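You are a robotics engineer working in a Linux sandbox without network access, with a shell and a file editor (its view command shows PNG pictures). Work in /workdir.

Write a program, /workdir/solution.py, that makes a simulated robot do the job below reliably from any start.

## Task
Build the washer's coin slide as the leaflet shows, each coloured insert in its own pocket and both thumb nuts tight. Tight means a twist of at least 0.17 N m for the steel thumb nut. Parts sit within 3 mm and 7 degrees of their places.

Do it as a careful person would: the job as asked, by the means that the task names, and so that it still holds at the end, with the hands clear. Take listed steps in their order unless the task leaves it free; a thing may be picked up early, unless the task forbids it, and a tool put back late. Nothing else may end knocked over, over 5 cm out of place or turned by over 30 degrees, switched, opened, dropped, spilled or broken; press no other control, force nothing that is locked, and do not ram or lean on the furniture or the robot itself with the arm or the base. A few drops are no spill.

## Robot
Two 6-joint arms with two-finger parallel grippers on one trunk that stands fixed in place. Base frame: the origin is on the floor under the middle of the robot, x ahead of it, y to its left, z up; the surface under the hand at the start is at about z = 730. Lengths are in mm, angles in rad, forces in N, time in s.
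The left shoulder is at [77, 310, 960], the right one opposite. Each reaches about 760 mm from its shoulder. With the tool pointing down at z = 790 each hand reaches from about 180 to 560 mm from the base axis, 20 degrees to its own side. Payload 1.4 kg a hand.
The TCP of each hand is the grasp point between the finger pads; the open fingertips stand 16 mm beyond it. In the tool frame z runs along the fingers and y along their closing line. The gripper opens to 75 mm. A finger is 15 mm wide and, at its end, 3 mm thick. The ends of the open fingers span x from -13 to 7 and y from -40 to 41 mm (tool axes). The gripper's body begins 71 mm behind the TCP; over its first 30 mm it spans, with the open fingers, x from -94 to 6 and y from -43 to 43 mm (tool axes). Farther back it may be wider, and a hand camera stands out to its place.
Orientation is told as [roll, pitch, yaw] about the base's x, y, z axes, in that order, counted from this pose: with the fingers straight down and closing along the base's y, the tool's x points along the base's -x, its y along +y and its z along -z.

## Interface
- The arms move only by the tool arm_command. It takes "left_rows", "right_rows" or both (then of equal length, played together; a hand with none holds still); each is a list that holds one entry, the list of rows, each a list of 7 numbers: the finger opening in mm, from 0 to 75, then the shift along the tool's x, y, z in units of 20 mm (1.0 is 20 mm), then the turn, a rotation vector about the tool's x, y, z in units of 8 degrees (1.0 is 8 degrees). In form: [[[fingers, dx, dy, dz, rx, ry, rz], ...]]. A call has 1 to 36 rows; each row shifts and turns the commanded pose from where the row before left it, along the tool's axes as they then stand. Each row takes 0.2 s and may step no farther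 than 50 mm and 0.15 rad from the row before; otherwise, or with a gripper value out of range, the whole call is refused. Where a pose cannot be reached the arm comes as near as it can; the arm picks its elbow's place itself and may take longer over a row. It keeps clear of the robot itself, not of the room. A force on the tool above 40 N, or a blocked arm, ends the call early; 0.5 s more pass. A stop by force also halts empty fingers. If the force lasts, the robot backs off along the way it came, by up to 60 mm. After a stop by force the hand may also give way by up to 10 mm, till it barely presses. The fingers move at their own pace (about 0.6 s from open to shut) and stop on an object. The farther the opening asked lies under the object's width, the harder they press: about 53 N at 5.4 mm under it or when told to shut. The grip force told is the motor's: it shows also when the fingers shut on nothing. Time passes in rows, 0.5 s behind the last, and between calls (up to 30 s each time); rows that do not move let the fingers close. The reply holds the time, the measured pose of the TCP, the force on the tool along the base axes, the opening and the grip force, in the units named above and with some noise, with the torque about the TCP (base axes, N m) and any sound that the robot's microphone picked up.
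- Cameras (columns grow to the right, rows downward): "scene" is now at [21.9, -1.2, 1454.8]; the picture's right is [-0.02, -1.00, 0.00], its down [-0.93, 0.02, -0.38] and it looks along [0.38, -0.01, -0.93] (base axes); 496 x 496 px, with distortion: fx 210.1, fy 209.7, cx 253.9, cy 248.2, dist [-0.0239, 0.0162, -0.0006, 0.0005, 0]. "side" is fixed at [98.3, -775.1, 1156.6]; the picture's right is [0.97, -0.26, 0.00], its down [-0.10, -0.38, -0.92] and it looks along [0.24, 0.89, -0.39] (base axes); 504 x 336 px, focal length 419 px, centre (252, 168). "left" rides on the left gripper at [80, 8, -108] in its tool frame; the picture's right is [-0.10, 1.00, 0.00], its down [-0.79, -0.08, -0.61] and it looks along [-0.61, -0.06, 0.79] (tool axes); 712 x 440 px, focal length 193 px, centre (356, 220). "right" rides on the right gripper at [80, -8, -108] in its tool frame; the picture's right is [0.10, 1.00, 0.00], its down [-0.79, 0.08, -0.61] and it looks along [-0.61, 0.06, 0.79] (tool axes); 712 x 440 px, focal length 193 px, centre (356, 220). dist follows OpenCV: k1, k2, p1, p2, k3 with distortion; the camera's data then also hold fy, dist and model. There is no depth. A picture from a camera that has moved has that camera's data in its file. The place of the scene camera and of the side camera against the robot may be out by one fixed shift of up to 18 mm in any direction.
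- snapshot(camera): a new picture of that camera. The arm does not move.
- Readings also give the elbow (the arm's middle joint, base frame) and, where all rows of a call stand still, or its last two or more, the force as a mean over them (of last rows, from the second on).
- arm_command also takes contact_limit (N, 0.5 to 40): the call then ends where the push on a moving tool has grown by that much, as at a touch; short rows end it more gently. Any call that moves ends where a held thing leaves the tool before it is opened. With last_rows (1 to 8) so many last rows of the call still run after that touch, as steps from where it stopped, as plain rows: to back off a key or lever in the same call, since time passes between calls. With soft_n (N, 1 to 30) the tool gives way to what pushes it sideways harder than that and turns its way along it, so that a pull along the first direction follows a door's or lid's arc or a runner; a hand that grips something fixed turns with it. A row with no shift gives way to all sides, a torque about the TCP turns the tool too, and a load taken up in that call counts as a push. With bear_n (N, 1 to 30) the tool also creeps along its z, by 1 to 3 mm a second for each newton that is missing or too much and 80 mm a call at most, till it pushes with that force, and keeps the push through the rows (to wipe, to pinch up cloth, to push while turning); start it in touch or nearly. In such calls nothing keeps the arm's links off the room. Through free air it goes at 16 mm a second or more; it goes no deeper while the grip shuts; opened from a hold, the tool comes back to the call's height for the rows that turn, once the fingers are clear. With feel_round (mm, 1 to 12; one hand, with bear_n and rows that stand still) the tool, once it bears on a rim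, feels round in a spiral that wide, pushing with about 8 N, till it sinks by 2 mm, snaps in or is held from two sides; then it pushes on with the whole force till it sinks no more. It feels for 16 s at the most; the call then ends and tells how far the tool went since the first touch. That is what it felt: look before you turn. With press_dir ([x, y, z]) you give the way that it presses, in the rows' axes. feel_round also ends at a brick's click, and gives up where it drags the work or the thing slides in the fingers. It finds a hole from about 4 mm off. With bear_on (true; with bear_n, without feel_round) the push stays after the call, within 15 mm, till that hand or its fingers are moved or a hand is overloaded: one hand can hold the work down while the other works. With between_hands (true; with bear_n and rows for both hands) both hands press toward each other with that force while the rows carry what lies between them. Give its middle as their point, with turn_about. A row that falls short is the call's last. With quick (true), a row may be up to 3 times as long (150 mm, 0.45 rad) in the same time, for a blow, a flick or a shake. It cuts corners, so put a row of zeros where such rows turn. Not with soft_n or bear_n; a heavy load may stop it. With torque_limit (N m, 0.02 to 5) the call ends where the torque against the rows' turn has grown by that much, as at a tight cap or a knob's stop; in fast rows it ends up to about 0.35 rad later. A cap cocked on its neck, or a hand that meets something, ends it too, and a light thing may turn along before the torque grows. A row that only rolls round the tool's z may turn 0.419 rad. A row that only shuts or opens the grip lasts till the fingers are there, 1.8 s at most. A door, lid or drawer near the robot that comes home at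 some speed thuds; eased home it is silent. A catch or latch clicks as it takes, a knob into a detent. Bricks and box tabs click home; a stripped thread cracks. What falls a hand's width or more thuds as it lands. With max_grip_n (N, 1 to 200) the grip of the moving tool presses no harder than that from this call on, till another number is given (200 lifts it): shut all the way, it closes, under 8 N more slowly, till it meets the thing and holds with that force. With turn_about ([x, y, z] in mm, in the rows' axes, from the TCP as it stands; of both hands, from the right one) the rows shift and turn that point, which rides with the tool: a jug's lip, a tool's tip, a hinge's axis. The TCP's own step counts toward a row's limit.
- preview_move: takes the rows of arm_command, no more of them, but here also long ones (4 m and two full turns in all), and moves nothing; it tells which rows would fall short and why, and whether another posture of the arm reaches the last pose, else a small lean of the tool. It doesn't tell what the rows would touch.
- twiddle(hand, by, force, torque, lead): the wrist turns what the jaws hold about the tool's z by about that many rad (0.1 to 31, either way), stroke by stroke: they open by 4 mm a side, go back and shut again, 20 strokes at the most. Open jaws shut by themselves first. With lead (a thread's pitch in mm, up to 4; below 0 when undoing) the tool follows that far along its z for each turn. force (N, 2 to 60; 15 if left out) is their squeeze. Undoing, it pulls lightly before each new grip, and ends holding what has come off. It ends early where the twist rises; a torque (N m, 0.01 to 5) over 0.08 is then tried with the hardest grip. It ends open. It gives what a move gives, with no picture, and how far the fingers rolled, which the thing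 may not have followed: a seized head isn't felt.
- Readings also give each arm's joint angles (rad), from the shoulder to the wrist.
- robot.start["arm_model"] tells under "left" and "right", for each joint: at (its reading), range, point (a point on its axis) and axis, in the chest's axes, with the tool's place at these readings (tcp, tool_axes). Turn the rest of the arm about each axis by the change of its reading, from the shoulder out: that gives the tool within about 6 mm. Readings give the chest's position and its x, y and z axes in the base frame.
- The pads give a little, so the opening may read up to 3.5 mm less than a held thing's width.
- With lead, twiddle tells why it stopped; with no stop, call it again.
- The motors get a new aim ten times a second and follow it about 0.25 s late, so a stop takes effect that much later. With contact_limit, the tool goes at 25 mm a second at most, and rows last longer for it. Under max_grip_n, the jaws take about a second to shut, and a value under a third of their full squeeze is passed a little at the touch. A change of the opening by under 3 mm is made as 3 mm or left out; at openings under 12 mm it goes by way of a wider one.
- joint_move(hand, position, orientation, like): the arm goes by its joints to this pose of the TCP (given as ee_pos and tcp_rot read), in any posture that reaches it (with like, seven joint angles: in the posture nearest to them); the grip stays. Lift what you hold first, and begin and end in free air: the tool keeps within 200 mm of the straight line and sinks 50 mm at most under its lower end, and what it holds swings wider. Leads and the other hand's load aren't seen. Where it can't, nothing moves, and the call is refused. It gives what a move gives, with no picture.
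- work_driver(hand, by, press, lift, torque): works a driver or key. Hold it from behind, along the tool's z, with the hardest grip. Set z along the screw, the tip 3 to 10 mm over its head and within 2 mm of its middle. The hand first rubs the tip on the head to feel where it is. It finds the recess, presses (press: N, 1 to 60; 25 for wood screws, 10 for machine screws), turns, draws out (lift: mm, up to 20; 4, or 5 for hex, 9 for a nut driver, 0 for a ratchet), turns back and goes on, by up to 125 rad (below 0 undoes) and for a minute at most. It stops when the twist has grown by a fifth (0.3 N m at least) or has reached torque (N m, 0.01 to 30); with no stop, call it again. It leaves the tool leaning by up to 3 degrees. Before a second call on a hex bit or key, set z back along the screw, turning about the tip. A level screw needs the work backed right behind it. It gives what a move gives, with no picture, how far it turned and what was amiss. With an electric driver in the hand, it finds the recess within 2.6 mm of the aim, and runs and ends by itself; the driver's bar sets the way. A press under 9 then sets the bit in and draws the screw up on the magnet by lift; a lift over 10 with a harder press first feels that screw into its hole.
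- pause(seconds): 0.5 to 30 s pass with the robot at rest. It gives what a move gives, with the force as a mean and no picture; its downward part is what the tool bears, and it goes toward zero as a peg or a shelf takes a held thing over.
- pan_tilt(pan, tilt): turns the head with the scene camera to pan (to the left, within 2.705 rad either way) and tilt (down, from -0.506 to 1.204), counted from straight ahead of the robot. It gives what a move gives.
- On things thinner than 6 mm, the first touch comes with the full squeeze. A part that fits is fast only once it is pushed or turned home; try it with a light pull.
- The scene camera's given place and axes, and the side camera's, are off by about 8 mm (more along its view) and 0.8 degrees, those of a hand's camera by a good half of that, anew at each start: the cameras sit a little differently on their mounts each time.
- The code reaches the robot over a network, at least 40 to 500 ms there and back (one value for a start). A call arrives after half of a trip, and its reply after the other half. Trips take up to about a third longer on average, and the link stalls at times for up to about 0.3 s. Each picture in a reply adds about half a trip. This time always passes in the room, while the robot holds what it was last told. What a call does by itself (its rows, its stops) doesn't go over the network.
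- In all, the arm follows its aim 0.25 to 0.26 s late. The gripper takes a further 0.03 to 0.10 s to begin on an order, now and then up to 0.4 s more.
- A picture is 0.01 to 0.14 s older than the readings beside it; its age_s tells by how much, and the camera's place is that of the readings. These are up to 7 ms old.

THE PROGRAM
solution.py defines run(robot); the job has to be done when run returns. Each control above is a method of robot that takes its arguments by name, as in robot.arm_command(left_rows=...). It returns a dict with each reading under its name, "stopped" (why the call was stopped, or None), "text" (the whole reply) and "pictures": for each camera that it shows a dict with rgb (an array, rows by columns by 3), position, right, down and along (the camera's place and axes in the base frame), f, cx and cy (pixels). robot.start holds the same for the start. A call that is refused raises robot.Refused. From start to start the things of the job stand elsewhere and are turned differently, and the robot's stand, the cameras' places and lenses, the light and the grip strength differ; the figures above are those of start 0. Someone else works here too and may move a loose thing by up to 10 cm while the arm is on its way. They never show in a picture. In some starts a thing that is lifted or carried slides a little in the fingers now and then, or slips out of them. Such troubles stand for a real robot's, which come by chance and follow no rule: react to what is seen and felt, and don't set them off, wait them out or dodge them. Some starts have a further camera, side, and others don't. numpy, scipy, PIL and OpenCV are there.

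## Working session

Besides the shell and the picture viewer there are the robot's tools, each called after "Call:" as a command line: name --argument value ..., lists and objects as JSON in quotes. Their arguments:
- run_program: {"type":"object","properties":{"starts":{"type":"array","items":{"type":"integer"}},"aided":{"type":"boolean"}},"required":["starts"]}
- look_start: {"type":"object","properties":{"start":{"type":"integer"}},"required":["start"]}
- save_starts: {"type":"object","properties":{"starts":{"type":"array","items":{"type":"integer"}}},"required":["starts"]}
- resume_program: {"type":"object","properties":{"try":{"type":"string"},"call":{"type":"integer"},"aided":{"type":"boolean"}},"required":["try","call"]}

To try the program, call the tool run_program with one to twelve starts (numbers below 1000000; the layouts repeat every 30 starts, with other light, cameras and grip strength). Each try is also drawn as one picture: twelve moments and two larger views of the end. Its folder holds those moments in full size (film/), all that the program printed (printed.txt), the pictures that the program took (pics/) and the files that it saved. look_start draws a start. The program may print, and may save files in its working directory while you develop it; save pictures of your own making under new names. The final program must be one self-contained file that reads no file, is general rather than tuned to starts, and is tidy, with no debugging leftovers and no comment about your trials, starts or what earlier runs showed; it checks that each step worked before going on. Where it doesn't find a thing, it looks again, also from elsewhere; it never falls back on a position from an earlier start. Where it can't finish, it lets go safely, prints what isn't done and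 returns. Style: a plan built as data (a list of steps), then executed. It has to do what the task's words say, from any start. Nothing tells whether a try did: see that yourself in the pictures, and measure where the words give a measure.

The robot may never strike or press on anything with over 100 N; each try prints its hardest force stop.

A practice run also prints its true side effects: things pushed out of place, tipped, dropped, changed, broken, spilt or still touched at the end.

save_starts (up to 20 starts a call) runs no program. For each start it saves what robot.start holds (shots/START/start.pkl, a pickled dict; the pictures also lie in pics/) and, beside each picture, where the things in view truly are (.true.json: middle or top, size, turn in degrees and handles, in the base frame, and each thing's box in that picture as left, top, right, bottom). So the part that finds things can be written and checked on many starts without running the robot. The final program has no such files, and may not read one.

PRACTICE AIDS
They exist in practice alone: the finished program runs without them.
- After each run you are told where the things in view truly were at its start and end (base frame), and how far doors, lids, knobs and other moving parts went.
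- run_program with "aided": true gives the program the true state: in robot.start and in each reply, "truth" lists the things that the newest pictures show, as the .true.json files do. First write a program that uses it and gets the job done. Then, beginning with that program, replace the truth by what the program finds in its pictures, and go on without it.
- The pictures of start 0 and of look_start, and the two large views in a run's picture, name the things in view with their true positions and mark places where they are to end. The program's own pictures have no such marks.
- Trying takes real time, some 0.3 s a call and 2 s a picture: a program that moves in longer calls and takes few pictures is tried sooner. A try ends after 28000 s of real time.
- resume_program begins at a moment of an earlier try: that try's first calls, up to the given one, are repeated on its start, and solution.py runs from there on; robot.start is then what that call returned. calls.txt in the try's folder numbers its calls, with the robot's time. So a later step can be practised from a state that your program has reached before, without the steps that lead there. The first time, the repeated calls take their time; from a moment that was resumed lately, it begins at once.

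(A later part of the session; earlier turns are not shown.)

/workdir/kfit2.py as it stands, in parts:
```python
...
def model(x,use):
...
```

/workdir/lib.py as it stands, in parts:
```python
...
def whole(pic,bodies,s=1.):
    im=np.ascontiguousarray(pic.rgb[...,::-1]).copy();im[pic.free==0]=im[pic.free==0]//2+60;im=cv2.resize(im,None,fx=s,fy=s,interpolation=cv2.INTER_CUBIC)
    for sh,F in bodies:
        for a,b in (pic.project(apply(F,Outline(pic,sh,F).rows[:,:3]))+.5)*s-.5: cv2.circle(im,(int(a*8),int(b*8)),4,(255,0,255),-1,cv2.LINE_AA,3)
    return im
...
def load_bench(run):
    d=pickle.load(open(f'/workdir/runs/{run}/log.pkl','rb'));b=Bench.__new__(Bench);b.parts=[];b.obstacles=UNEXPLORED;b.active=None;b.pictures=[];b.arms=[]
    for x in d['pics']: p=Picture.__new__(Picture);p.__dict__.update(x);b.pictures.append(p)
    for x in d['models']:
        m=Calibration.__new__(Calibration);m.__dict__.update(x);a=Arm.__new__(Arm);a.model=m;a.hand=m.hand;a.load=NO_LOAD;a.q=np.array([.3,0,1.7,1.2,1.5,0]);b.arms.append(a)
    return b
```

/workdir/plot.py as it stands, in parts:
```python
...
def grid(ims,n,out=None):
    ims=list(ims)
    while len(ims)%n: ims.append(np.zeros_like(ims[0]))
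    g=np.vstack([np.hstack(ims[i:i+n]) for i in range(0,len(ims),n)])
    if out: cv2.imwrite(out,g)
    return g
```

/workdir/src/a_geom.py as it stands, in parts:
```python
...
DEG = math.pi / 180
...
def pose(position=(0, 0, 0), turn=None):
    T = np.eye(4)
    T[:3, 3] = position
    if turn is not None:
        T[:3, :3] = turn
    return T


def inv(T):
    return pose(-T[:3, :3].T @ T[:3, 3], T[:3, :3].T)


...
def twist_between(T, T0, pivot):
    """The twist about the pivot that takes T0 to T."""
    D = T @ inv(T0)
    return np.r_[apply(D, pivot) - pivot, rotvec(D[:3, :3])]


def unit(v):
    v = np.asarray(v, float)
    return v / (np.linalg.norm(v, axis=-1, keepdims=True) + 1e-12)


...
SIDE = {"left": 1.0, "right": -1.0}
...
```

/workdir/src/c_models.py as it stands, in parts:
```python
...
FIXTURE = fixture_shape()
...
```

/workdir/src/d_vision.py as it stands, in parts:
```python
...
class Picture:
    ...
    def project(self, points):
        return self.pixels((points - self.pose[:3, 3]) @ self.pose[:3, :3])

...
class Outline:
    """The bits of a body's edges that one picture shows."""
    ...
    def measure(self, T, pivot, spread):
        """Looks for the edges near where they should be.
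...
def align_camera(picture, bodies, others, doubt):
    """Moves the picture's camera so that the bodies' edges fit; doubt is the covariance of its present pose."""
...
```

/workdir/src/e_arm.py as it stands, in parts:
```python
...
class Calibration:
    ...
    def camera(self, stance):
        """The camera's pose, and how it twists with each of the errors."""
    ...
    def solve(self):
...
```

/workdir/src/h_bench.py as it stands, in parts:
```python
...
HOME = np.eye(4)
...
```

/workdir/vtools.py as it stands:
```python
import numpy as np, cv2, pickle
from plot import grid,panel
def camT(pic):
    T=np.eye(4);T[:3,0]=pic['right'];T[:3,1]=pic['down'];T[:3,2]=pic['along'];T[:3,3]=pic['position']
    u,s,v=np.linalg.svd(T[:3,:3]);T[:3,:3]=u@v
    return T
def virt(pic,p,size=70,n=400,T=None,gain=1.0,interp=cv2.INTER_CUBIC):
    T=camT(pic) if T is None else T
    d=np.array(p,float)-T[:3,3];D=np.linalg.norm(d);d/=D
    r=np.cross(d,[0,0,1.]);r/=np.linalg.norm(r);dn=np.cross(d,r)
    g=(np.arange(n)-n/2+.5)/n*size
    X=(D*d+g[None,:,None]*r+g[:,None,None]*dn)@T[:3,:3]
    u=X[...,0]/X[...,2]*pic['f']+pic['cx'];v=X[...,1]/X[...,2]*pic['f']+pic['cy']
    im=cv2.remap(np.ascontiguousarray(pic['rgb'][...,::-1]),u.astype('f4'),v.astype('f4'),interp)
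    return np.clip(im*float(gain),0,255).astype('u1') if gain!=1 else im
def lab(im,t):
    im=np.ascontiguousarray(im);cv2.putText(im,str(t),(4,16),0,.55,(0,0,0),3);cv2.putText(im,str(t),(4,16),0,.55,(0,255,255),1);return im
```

Call:
run_program --starts '[8,5,3,1]'

```text
start 8: the program ran to its end; ended at 117 s after 55 calls; force stops 0; side effects: none; picture: runs/014_start8/film.png
truly, at the start (base frame, mm): coin carrier middle [404.0, 91.0, 765.0], turned -90.0 degrees; guide roller middle [629.0, 373.0, 749.0], turned 107.0 degrees; guide roller middle [316.0, 255.0, 739.0], turned 140.0 degrees; guide roller middle [607.0, 301.0, 749.0], turned -27.0 degrees; guide roller middle [617.0, 454.0, 739.0], turned 3.0 degrees; return spring middle [486.0, 342.0, 748.0], turned -92.0 degrees; return spring middle [655.0, 185.0, 748.0], turned -172.0 degrees; ratchet bar middle [398.0, -246.0, 747.0], turned 118.0 degrees; yellow coin insert middle [353.0, 23.0, 753.0], turned -73.0 degrees; black blank insert middle [459.0, 5.0, 753.0], turned -137.0 degrees; blue coin insert middle [575.0, -120.0, 753.0], turned 50.0 degrees; green coin insert middle [557.0, -225.0, 753.0], turned 176.0 degrees; black blank insert middle [352.0, -209.0, 753.0], turned 82.0 degrees; yellow coin insert middle [608.0, -214.0, 753.0], turned -172.0 degrees; chute cover middle [353.0, 368.0, 759.0], turned -90.0 degrees; price plate middle [438.0, -169.0, 761.0], turned -90.0 degrees
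truly, at the end (base frame, mm): coin carrier middle [404.0, 91.0, 765.0], turned -90.0 degrees; guide roller middle [629.0, 373.0, 749.0], turned 107.0 degrees; guide roller middle [316.0, 255.0, 739.0], turned 140.0 degrees; guide roller middle [607.0, 301.0, 749.0], turned -27.0 degrees; guide roller middle [617.0, 454.0, 739.0], turned 3.0 degrees; return spring middle [486.0, 342.0, 748.0], turned -92.0 degrees; return spring middle [655.0, 185.0, 748.0], turned -172.0 degrees; ratchet bar middle [398.0, -246.0, 747.0], turned 118.0 degrees; yellow coin insert middle [353.0, 23.0, 753.0], turned -73.0 degrees; black blank insert middle [459.0, 5.0, 753.0], turned -137.0 degrees; blue coin insert middle [575.0, -120.0, 753.0], turned 50.0 degrees; green coin insert middle [557.0, -225.0, 753.0], turned 176.0 degrees; black blank insert middle [352.0, -209.0, 753.0], turned 82.0 degrees; yellow coin insert middle [608.0, -214.0, 753.0], turned -172.0 degrees; chute cover middle [353.0, 368.0, 759.0], turned -90.0 degrees; price plate middle [438.0, -169.0, 761.0], turned -90.0 degrees
left 0.53 0.57 0.61 0.65 0.45 0.23 0.54 0.28 0.42 0.58 0.51 0.51
right 0.72 0.72 0.71 0.67 0.74 0.76 0.69 0.73 0.73 0.67 0.70 0.75
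cpu 15

start 5: the program ran to its end; ended at 111 s after 55 calls; force stops 0; side effects: none; picture: runs/014_start5/film.png
truly, at the start (base frame, mm): coin carrier middle [395.0, 54.0, 765.0], turned -92.0 degrees; guide roller middle [519.0, 374.0, 749.0], turned -111.0 degrees; guide roller middle [667.0, 319.0, 749.0], turned -117.0 degrees; guide roller middle [304.0, 297.0, 739.0], turned 89.0 degrees; guide roller middle [451.0, 80.0, 749.0], turned -112.0 degrees; return spring middle [525.0, 299.0, 748.0], turned -85.0 degrees; return spring middle [619.0, 349.0, 748.0], turned 5.0 degrees; ratchet bar middle [341.0, -287.0, 736.0], turned 14.0 degrees; yellow coin insert middle [550.0, -252.0, 753.0], turned 157.0 degrees; black blank insert middle [554.0, -93.0, 753.0], turned 39.0 degrees; blue coin insert middle [330.0, -128.0, 753.0], turned -132.0 degrees; green coin insert middle [458.0, 4.0, 753.0], turned -119.0 degrees; black blank insert middle [442.0, -287.0, 743.0], turned 180.0 degrees; yellow coin insert middle [487.0, -247.0, 753.0], turned 12.0 degrees; chute cover middle [408.0, 275.0, 761.0], turned -92.0 degrees; price plate middle [417.0, -207.0, 761.0], turned -92.0 degrees
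truly, at the end (base frame, mm): coin carrier middle [395.0, 54.0, 765.0], turned -92.0 degrees; guide roller middle [519.0, 374.0, 749.0], turned -111.0 degrees; guide roller middle [667.0, 319.0, 749.0], turned -117.0 degrees; guide roller middle [304.0, 297.0, 739.0], turned 89.0 degrees; guide roller middle [451.0, 80.0, 749.0], turned -112.0 degrees; return spring middle [525.0, 299.0, 748.0], turned -85.0 degrees; return spring middle [619.0, 349.0, 748.0], turned 5.0 degrees; ratchet bar middle [341.0, -287.0, 736.0], turned 14.0 degrees; yellow coin insert middle [550.0, -252.0, 753.0], turned 157.0 degrees; black blank insert middle [554.0, -93.0, 753.0], turned 39.0 degrees; blue coin insert middle [330.0, -128.0, 753.0], turned -132.0 degrees; green coin insert middle [458.0, 4.0, 753.0], turned -119.0 degrees; black blank insert middle [442.0, -287.0, 743.0], turned 180.0 degrees; yellow coin insert middle [487.0, -247.0, 753.0], turned 12.0 degrees; chute cover middle [408.0, 275.0, 761.0], turned -92.0 degrees; price plate middle [417.0, -207.0, 761.0], turned -92.0 degrees
left 0.70 0.71 0.80 0.75 0.61 0.64 0.69 0.70 0.59 0.60 0.65 0.66
right 0.62 0.71 0.55 0.56 0.62 0.68 0.57 0.59 0.54 0.57 0.53 0.62
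cpu 14

start 3: the program ran to its end; ended at 116 s after 55 calls; force stops 0; side effects: none; picture: runs/014_start3/film.png
truly, at the start (base frame, mm): coin carrier middle [381.0, -25.0, 765.0], turned -92.0 degrees; guide roller middle [620.0, 177.0, 749.0], turned -82.0 degrees; guide roller middle [413.0, 291.0, 749.0], turned -60.0 degrees; guide roller middle [624.0, -108.0, 749.0], turned 20.0 degrees; guide roller middle [323.0, 247.0, 749.0], turned 178.0 degrees; return spring middle [485.0, 215.0, 748.0], turned -102.0 degrees; return spring middle [325.0, -27.0, 748.0], turned -103.0 degrees; ratchet bar middle [610.0, -192.0, 750.0], turned 140.0 degrees; yellow coin insert middle [446.0, -118.0, 753.0], turned -97.0 degrees; black blank insert middle [518.0, -335.0, 753.0], turned 146.0 degrees; blue coin insert middle [448.0, -50.0, 753.0], turned -116.0 degrees; green coin insert middle [445.0, -364.0, 743.0], turned 0.0 degrees; black blank insert middle [641.0, 14.0, 753.0], turned 97.0 degrees; yellow coin insert middle [481.0, -169.0, 753.0], turned -124.0 degrees; chute cover middle [393.0, 195.0, 761.0], turned -92.0 degrees; price plate middle [405.0, -286.0, 761.0], turned -92.0 degrees
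truly, at the end (base frame, mm): coin carrier middle [381.0, -25.0, 765.0], turned -92.0 degrees; guide roller middle [620.0, 177.0, 749.0], turned -82.0 degrees; guide roller middle [413.0, 291.0, 749.0], turned -60.0 degrees; guide roller middle [624.0, -108.0, 749.0], turned 20.0 degrees; guide roller middle [323.0, 247.0, 749.0], turned 178.0 degrees; return spring middle [485.0, 215.0, 748.0], turned -102.0 degrees; return spring middle [325.0, -27.0, 748.0], turned -103.0 degrees; ratchet bar middle [610.0, -192.0, 750.0], turned 140.0 degrees; yellow coin insert middle [446.0, -118.0, 753.0], turned -97.0 degrees; black blank insert middle [518.0, -335.0, 753.0], turned 146.0 degrees; blue coin insert middle [448.0, -50.0, 753.0], turned -116.0 degrees; green coin insert middle [445.0, -364.0, 743.0], turned 0.0 degrees; black blank insert middle [641.0, 14.0, 753.0], turned 97.0 degrees; yellow coin insert middle [481.0, -169.0, 753.0], turned -124.0 degrees; chute cover middle [393.0, 195.0, 761.0], turned -92.0 degrees; price plate middle [405.0, -286.0, 761.0], turned -92.0 degrees
left 0.53 0.52 0.54 0.64 0.51 0.47 0.41 0.42 0.38 0.54 0.44 0.31
right 0.72 0.73 0.71 0.65 0.70 0.69 0.76 0.67 0.74 0.72 0.67 0.62
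cpu 18

start 1: the program ran to its end; ended at 137 s after 55 calls; force stops 0; side effects: none; picture: runs/014_start1/film.png
truly, at the start (base frame, mm): coin carrier middle [348.0, 50.0, 765.0], turned -83.0 degrees; guide roller middle [547.0, 331.0, 749.0], turned -170.0 degrees; guide roller middle [599.0, 392.0, 739.0], turned -90.0 degrees; guide roller middle [576.0, 297.0, 749.0], turned 112.0 degrees; guide roller middle [579.0, 218.0, 749.0], turned 135.0 degrees; return spring middle [423.0, 376.0, 748.0], turned -170.0 degrees; return spring middle [398.0, 139.0, 748.0], turned 115.0 degrees; ratchet bar middle [299.0, -228.0, 749.0], turned -144.0 degrees; yellow coin insert middle [273.0, -30.0, 743.0], turned 101.0 degrees; black blank insert middle [606.0, 38.0, 753.0], turned -130.0 degrees; blue coin insert middle [616.0, -215.0, 753.0], turned 48.0 degrees; green coin insert middle [422.0, 21.0, 753.0], turned 109.0 degrees; black blank insert middle [601.0, -161.0, 753.0], turned -55.0 degrees; yellow coin insert middle [584.0, -280.0, 734.0], turned 170.0 degrees; chute cover middle [327.0, 270.0, 761.0], turned -83.0 degrees; price plate middle [412.0, -204.0, 761.0], turned -83.0 degrees
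truly, at the end (base frame, mm): coin carrier middle [348.0, 50.0, 765.0], turned -83.0 degrees; guide roller middle [547.0, 331.0, 749.0], turned -170.0 degrees; guide roller middle [599.0, 392.0, 739.0], turned -90.0 degrees; guide roller middle [576.0, 297.0, 749.0], turned 112.0 degrees; guide roller middle [579.0, 218.0, 749.0], turned 135.0 degrees; return spring middle [423.0, 376.0, 748.0], turned -170.0 degrees; return spring middle [398.0, 139.0, 748.0], turned 115.0 degrees; ratchet bar middle [299.0, -228.0, 749.0], turned -144.0 degrees; yellow coin insert middle [273.0, -30.0, 743.0], turned 101.0 degrees; black blank insert middle [606.0, 38.0, 753.0], turned -130.0 degrees; blue coin insert middle [616.0, -215.0, 753.0], turned 48.0 degrees; green coin insert middle [422.0, 21.0, 753.0], turned 109.0 degrees; black blank insert middle [601.0, -161.0, 753.0], turned -55.0 degrees; yellow coin insert middle [584.0, -280.0, 734.0], turned 170.0 degrees; chute cover middle [327.0, 270.0, 761.0], turned -83.0 degrees; price plate middle [412.0, -204.0, 761.0], turned -83.0 degrees
left 0.71 0.71 0.59 0.63 0.59 0.59 0.67 0.52 0.54 0.57 0.49 0.59
right 0.60 0.57 0.63 0.50 0.53 0.63 0.47 0.66 0.55 0.58 0.52 0.45
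cpu 13
```

```bash
cd /workdir && cat > t18.py <<'EOF'
from lib import *
for run in sys.argv[1:]:
    b=load_bench(run)
    for a in b.arms:
        R=np.array([twist_between(a.model.camera(p.stance)[0],p.pose,p.pose[:3,3]) for p in b.pictures if p.hand==a.hand])
        print(run,a.hand[0],'mm',np.linalg.norm(R[:,:3],axis=1).round(1),'deg',(np.linalg.norm(R[:,3:],axis=1)/DEG).max().round(2),'mount-fingers',(a.model.errors[6:9]-a.model.fingers[0][:3]))
b=load_bench(sys.argv[1]);P=b.pictures
grid([lab(whole(P[k],[(FIXTURE,np.eye(4))],.9),round(P[k].fit,2)) for k in range(0,9)],3,'v/a.png')
EOF
python t18.py 014_start8 014_start5 014_start3 014_start1
```

```text
014_start8 l mm [2.  1.1 9.4 0.9 2.8 3.3 0.7 4.7 0.2 0.8 0.1 0.7] deg 0.91 mount-fingers [ 2.35  0.05 -1.24]
014_start8 r mm [0.5 0.5 1.1 0.9 1.1 0.3 0.5 0.4 0.4 0.4 0.3 0.2] deg 0.18 mount-fingers [ 0.67  0.13 -1.1 ]
014_start5 l mm [0.9 1.2 0.5 1.4 0.4 0.7 0.6 0.6 0.3 0.1 0.5 0.4] deg 0.29 mount-fingers [ 1.05  0.07 -0.79]
014_start5 r mm [0.8 0.7 0.7 2.2 0.6 0.2 0.5 0.2 0.3 0.4 0.3 0.2] deg 0.37 mount-fingers [ 0.76  0.34 -1.36]
014_start3 l mm [1.8 1.3 1.5 2.  0.4 1.3 0.5 0.5 0.7 0.3 0.2 0.7] deg 0.33 mount-fingers [ 0.63 -0.28 -2.34]
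014_start3 r mm [0.5 1.1 1.6 0.7 0.8 0.4 0.7 1.8 0.6 0.6 0.2 0.7] deg 0.33 mount-fingers [ 0.13  0.2  -1.32]
014_start1 l mm [0.4 0.3 0.5 1.5 0.7 0.6 0.8 1.  0.7 0.3 0.6 0.5] deg 0.21 mount-fingers [ 0.99  0.21 -1.52]
014_start1 r mm [1.4 0.5 1.6 0.5 1.1 0.9 1.  0.9 0.2 0.6 0.5 0.5] deg 0.27 mount-fingers [ 0.73  0.04 -2.45]
```

View /workdir/v/a.png

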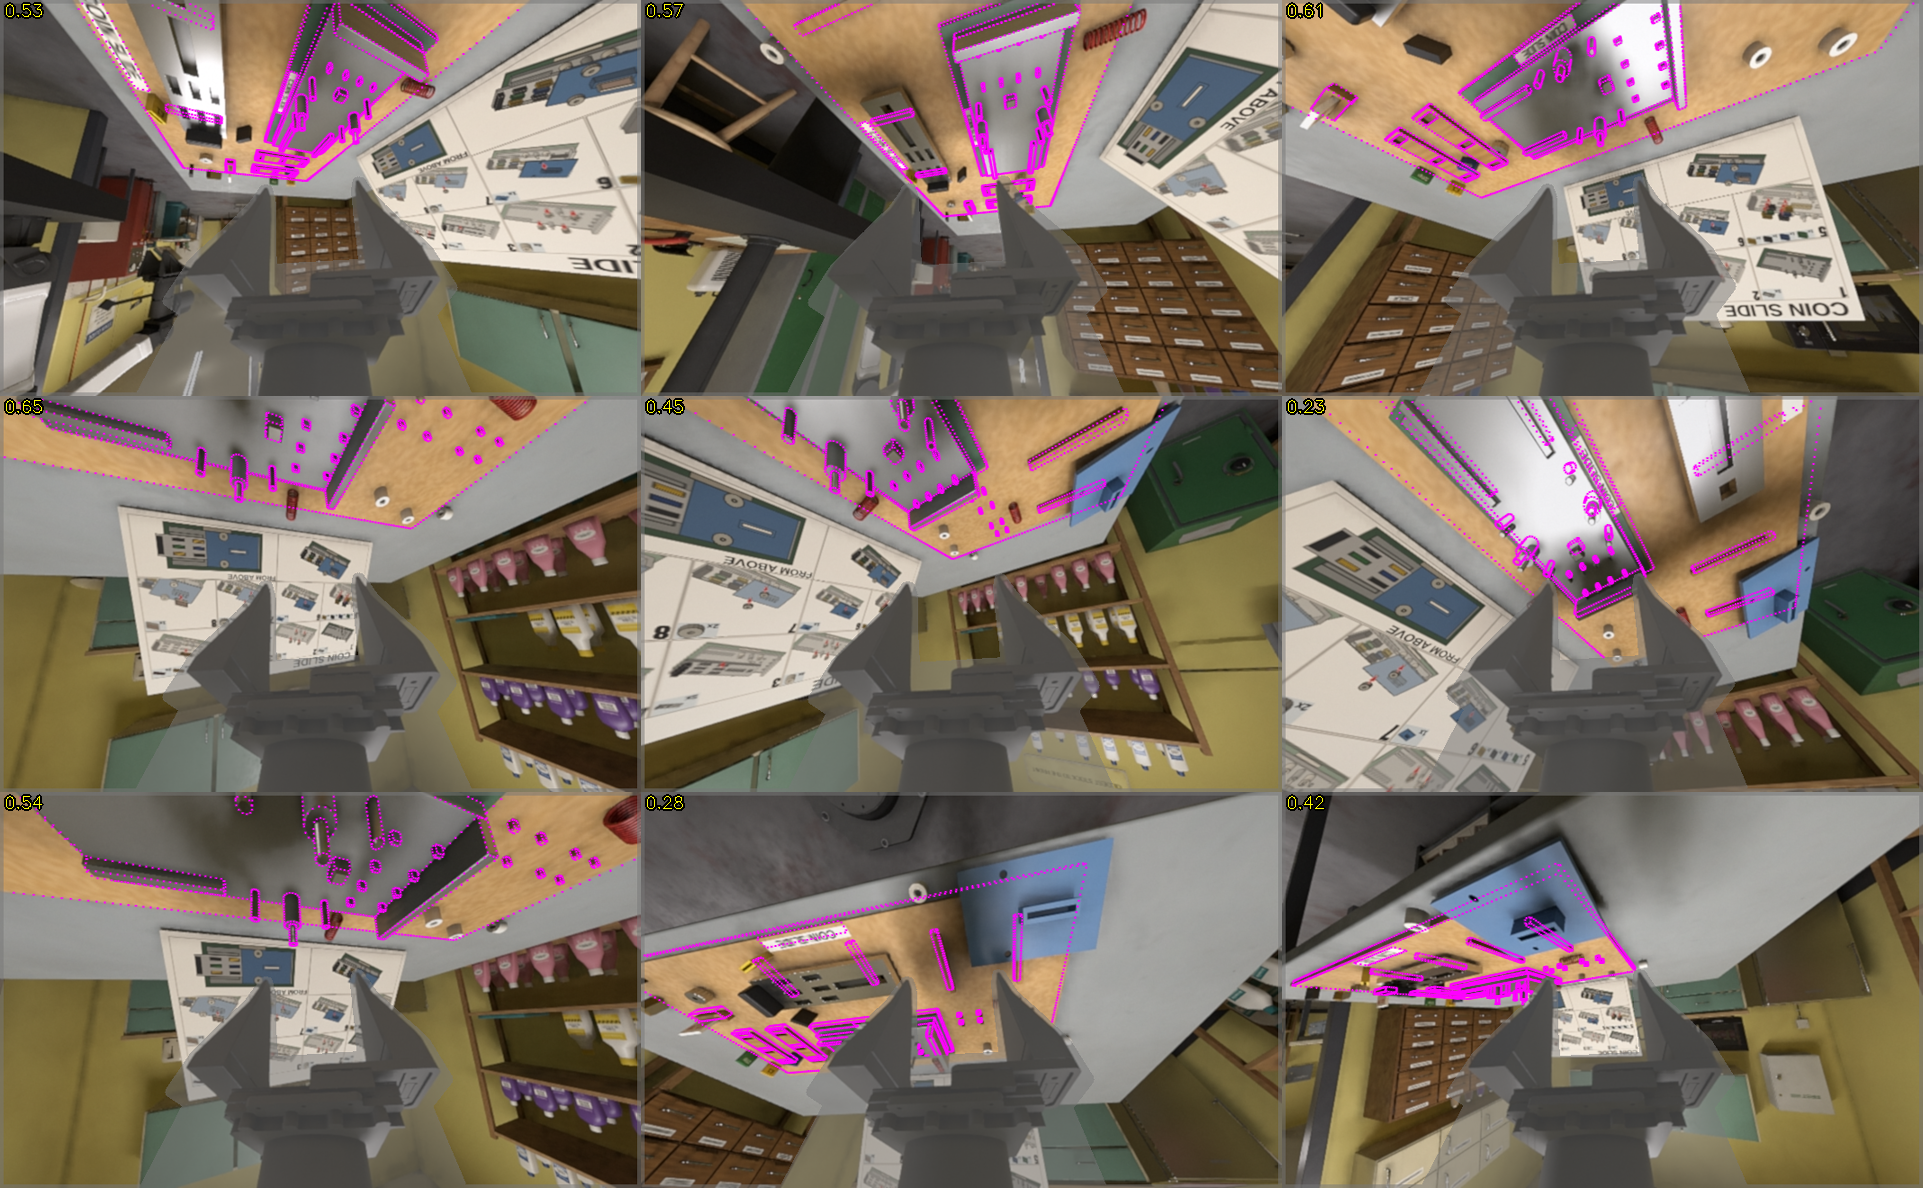

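```bash
cd /workdir && cat > t19.py <<'EOF'
from lib import *
def intr(P):
    tot=np.zeros(4)
    for it in range(5):
        HH=np.diag([1/.03**2,1/5**2,1/5**2,1/.03**2]);bb=-HH@tot;fits=[]
        for p in P:
            p.focal=p.f0*(1+tot[0]);p.centre=p.c0+tot[1:3];p.distortion=[tot[3],0]
            H,b,fit=align_camera(p,[(FIXTURE,HOME)],[],np.diag(np.r_[[2.]*3,[.008]*3]**2));fits.append(fit)
            o=Outline(p,FIXTURE,HOME,reach=480);J,off,w,ext=o.measure(HOME,p.pose[:3,3],.9)
            pts=o.rows[:,:3];px=p.project(pts);al=unit(p.project(pts+.1*o.rows[:,3:6])-px);n=np.c_[-al[:,1],al[:,0]];d=px-p.centre;r2=((d/p.focal)**2).sum(1)
            K=np.c_[J,(n*d).sum(1),n,(n*d).sum(1)*r2];A=K.T*w@K/(1+w.sum()/150);r=K.T*w@off/(1+w.sum()/150);A[:6,:6]+=np.diag(np.r_[[9.]*3,[.03]*3]**-2)
            S=np.linalg.solve(A[:6,:6],A[:6,6:]).T;HH+=A[6:,6:]-S@A[:6,6:];bb+=r[6:]-S@r[:6]
        if it==0:f0=np.mean(fits)
        tot+=np.linalg.solve(HH,bb)*1.3
    return tot,np.sqrt(np.diag(np.linalg.inv(HH))),f0,np.mean(fits)
np.set_printoptions(precision=4)
for run in sys.argv[1:]:
    b=load_bench(run)
    for h in SIDE:
        P=[p for p in b.pictures if p.hand==h and p.fit>.44]
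        for p in P: p.f0,p.c0=p.focal,p.centre
        print(run,h,P[0].f0,len(P),*intr(P))
EOF
python t19.py 014_start8 014_start5 014_start3 014_start1
```

```text
014_start8 left [193. 193.] 9 [-0.0058 -0.6107 -1.4518  0.0012] [0.0022 0.258  0.7824 0.0007] 0.5756032500983301 0.580894120690852
014_start8 right [193. 193.] 12 [-0.0027 -0.3717  0.3153 -0.0007] [0.0022 0.32   0.6546 0.0008] 0.7187282351939172 0.7223623987228862
014_start5 left [193. 193.] 12 [-0.0031  0.0078 -1.0759  0.0013] [0.002  0.2415 0.5609 0.0005] 0.6746055925479589 0.6755932473404765
014_start5 right [193. 193.] 12 [-0.0029  0.07   -0.3492 -0.001 ] [0.0026 0.2891 0.6066 0.0008] 0.6007316430933445 0.6021029673756731
014_start3 left [193. 193.] 8 [-0.0046 -0.8865 -1.8578  0.0024] [0.0026 0.3248 0.7149 0.0006] 0.5353087965224563 0.5458430061419332
014_start3 right [193. 193.] 12 [-0.005  -0.1783 -0.9934  0.0004] [0.0028 0.2903 0.6379 0.0006] 0.706998675386361 0.7102834048450261
014_start1 left [193. 193.] 12 [-0.0035  0.1633 -0.9244 -0.0003] [0.0023 0.2857 0.5947 0.0007] 0.5993066226628099 0.599964926309206
014_start1 right [193. 193.] 12 [-0.0004 -0.137   0.1607 -0.0012] [0.0027 0.3012 0.6486 0.0009] 0.5627245142311424 0.5640221297583823
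```

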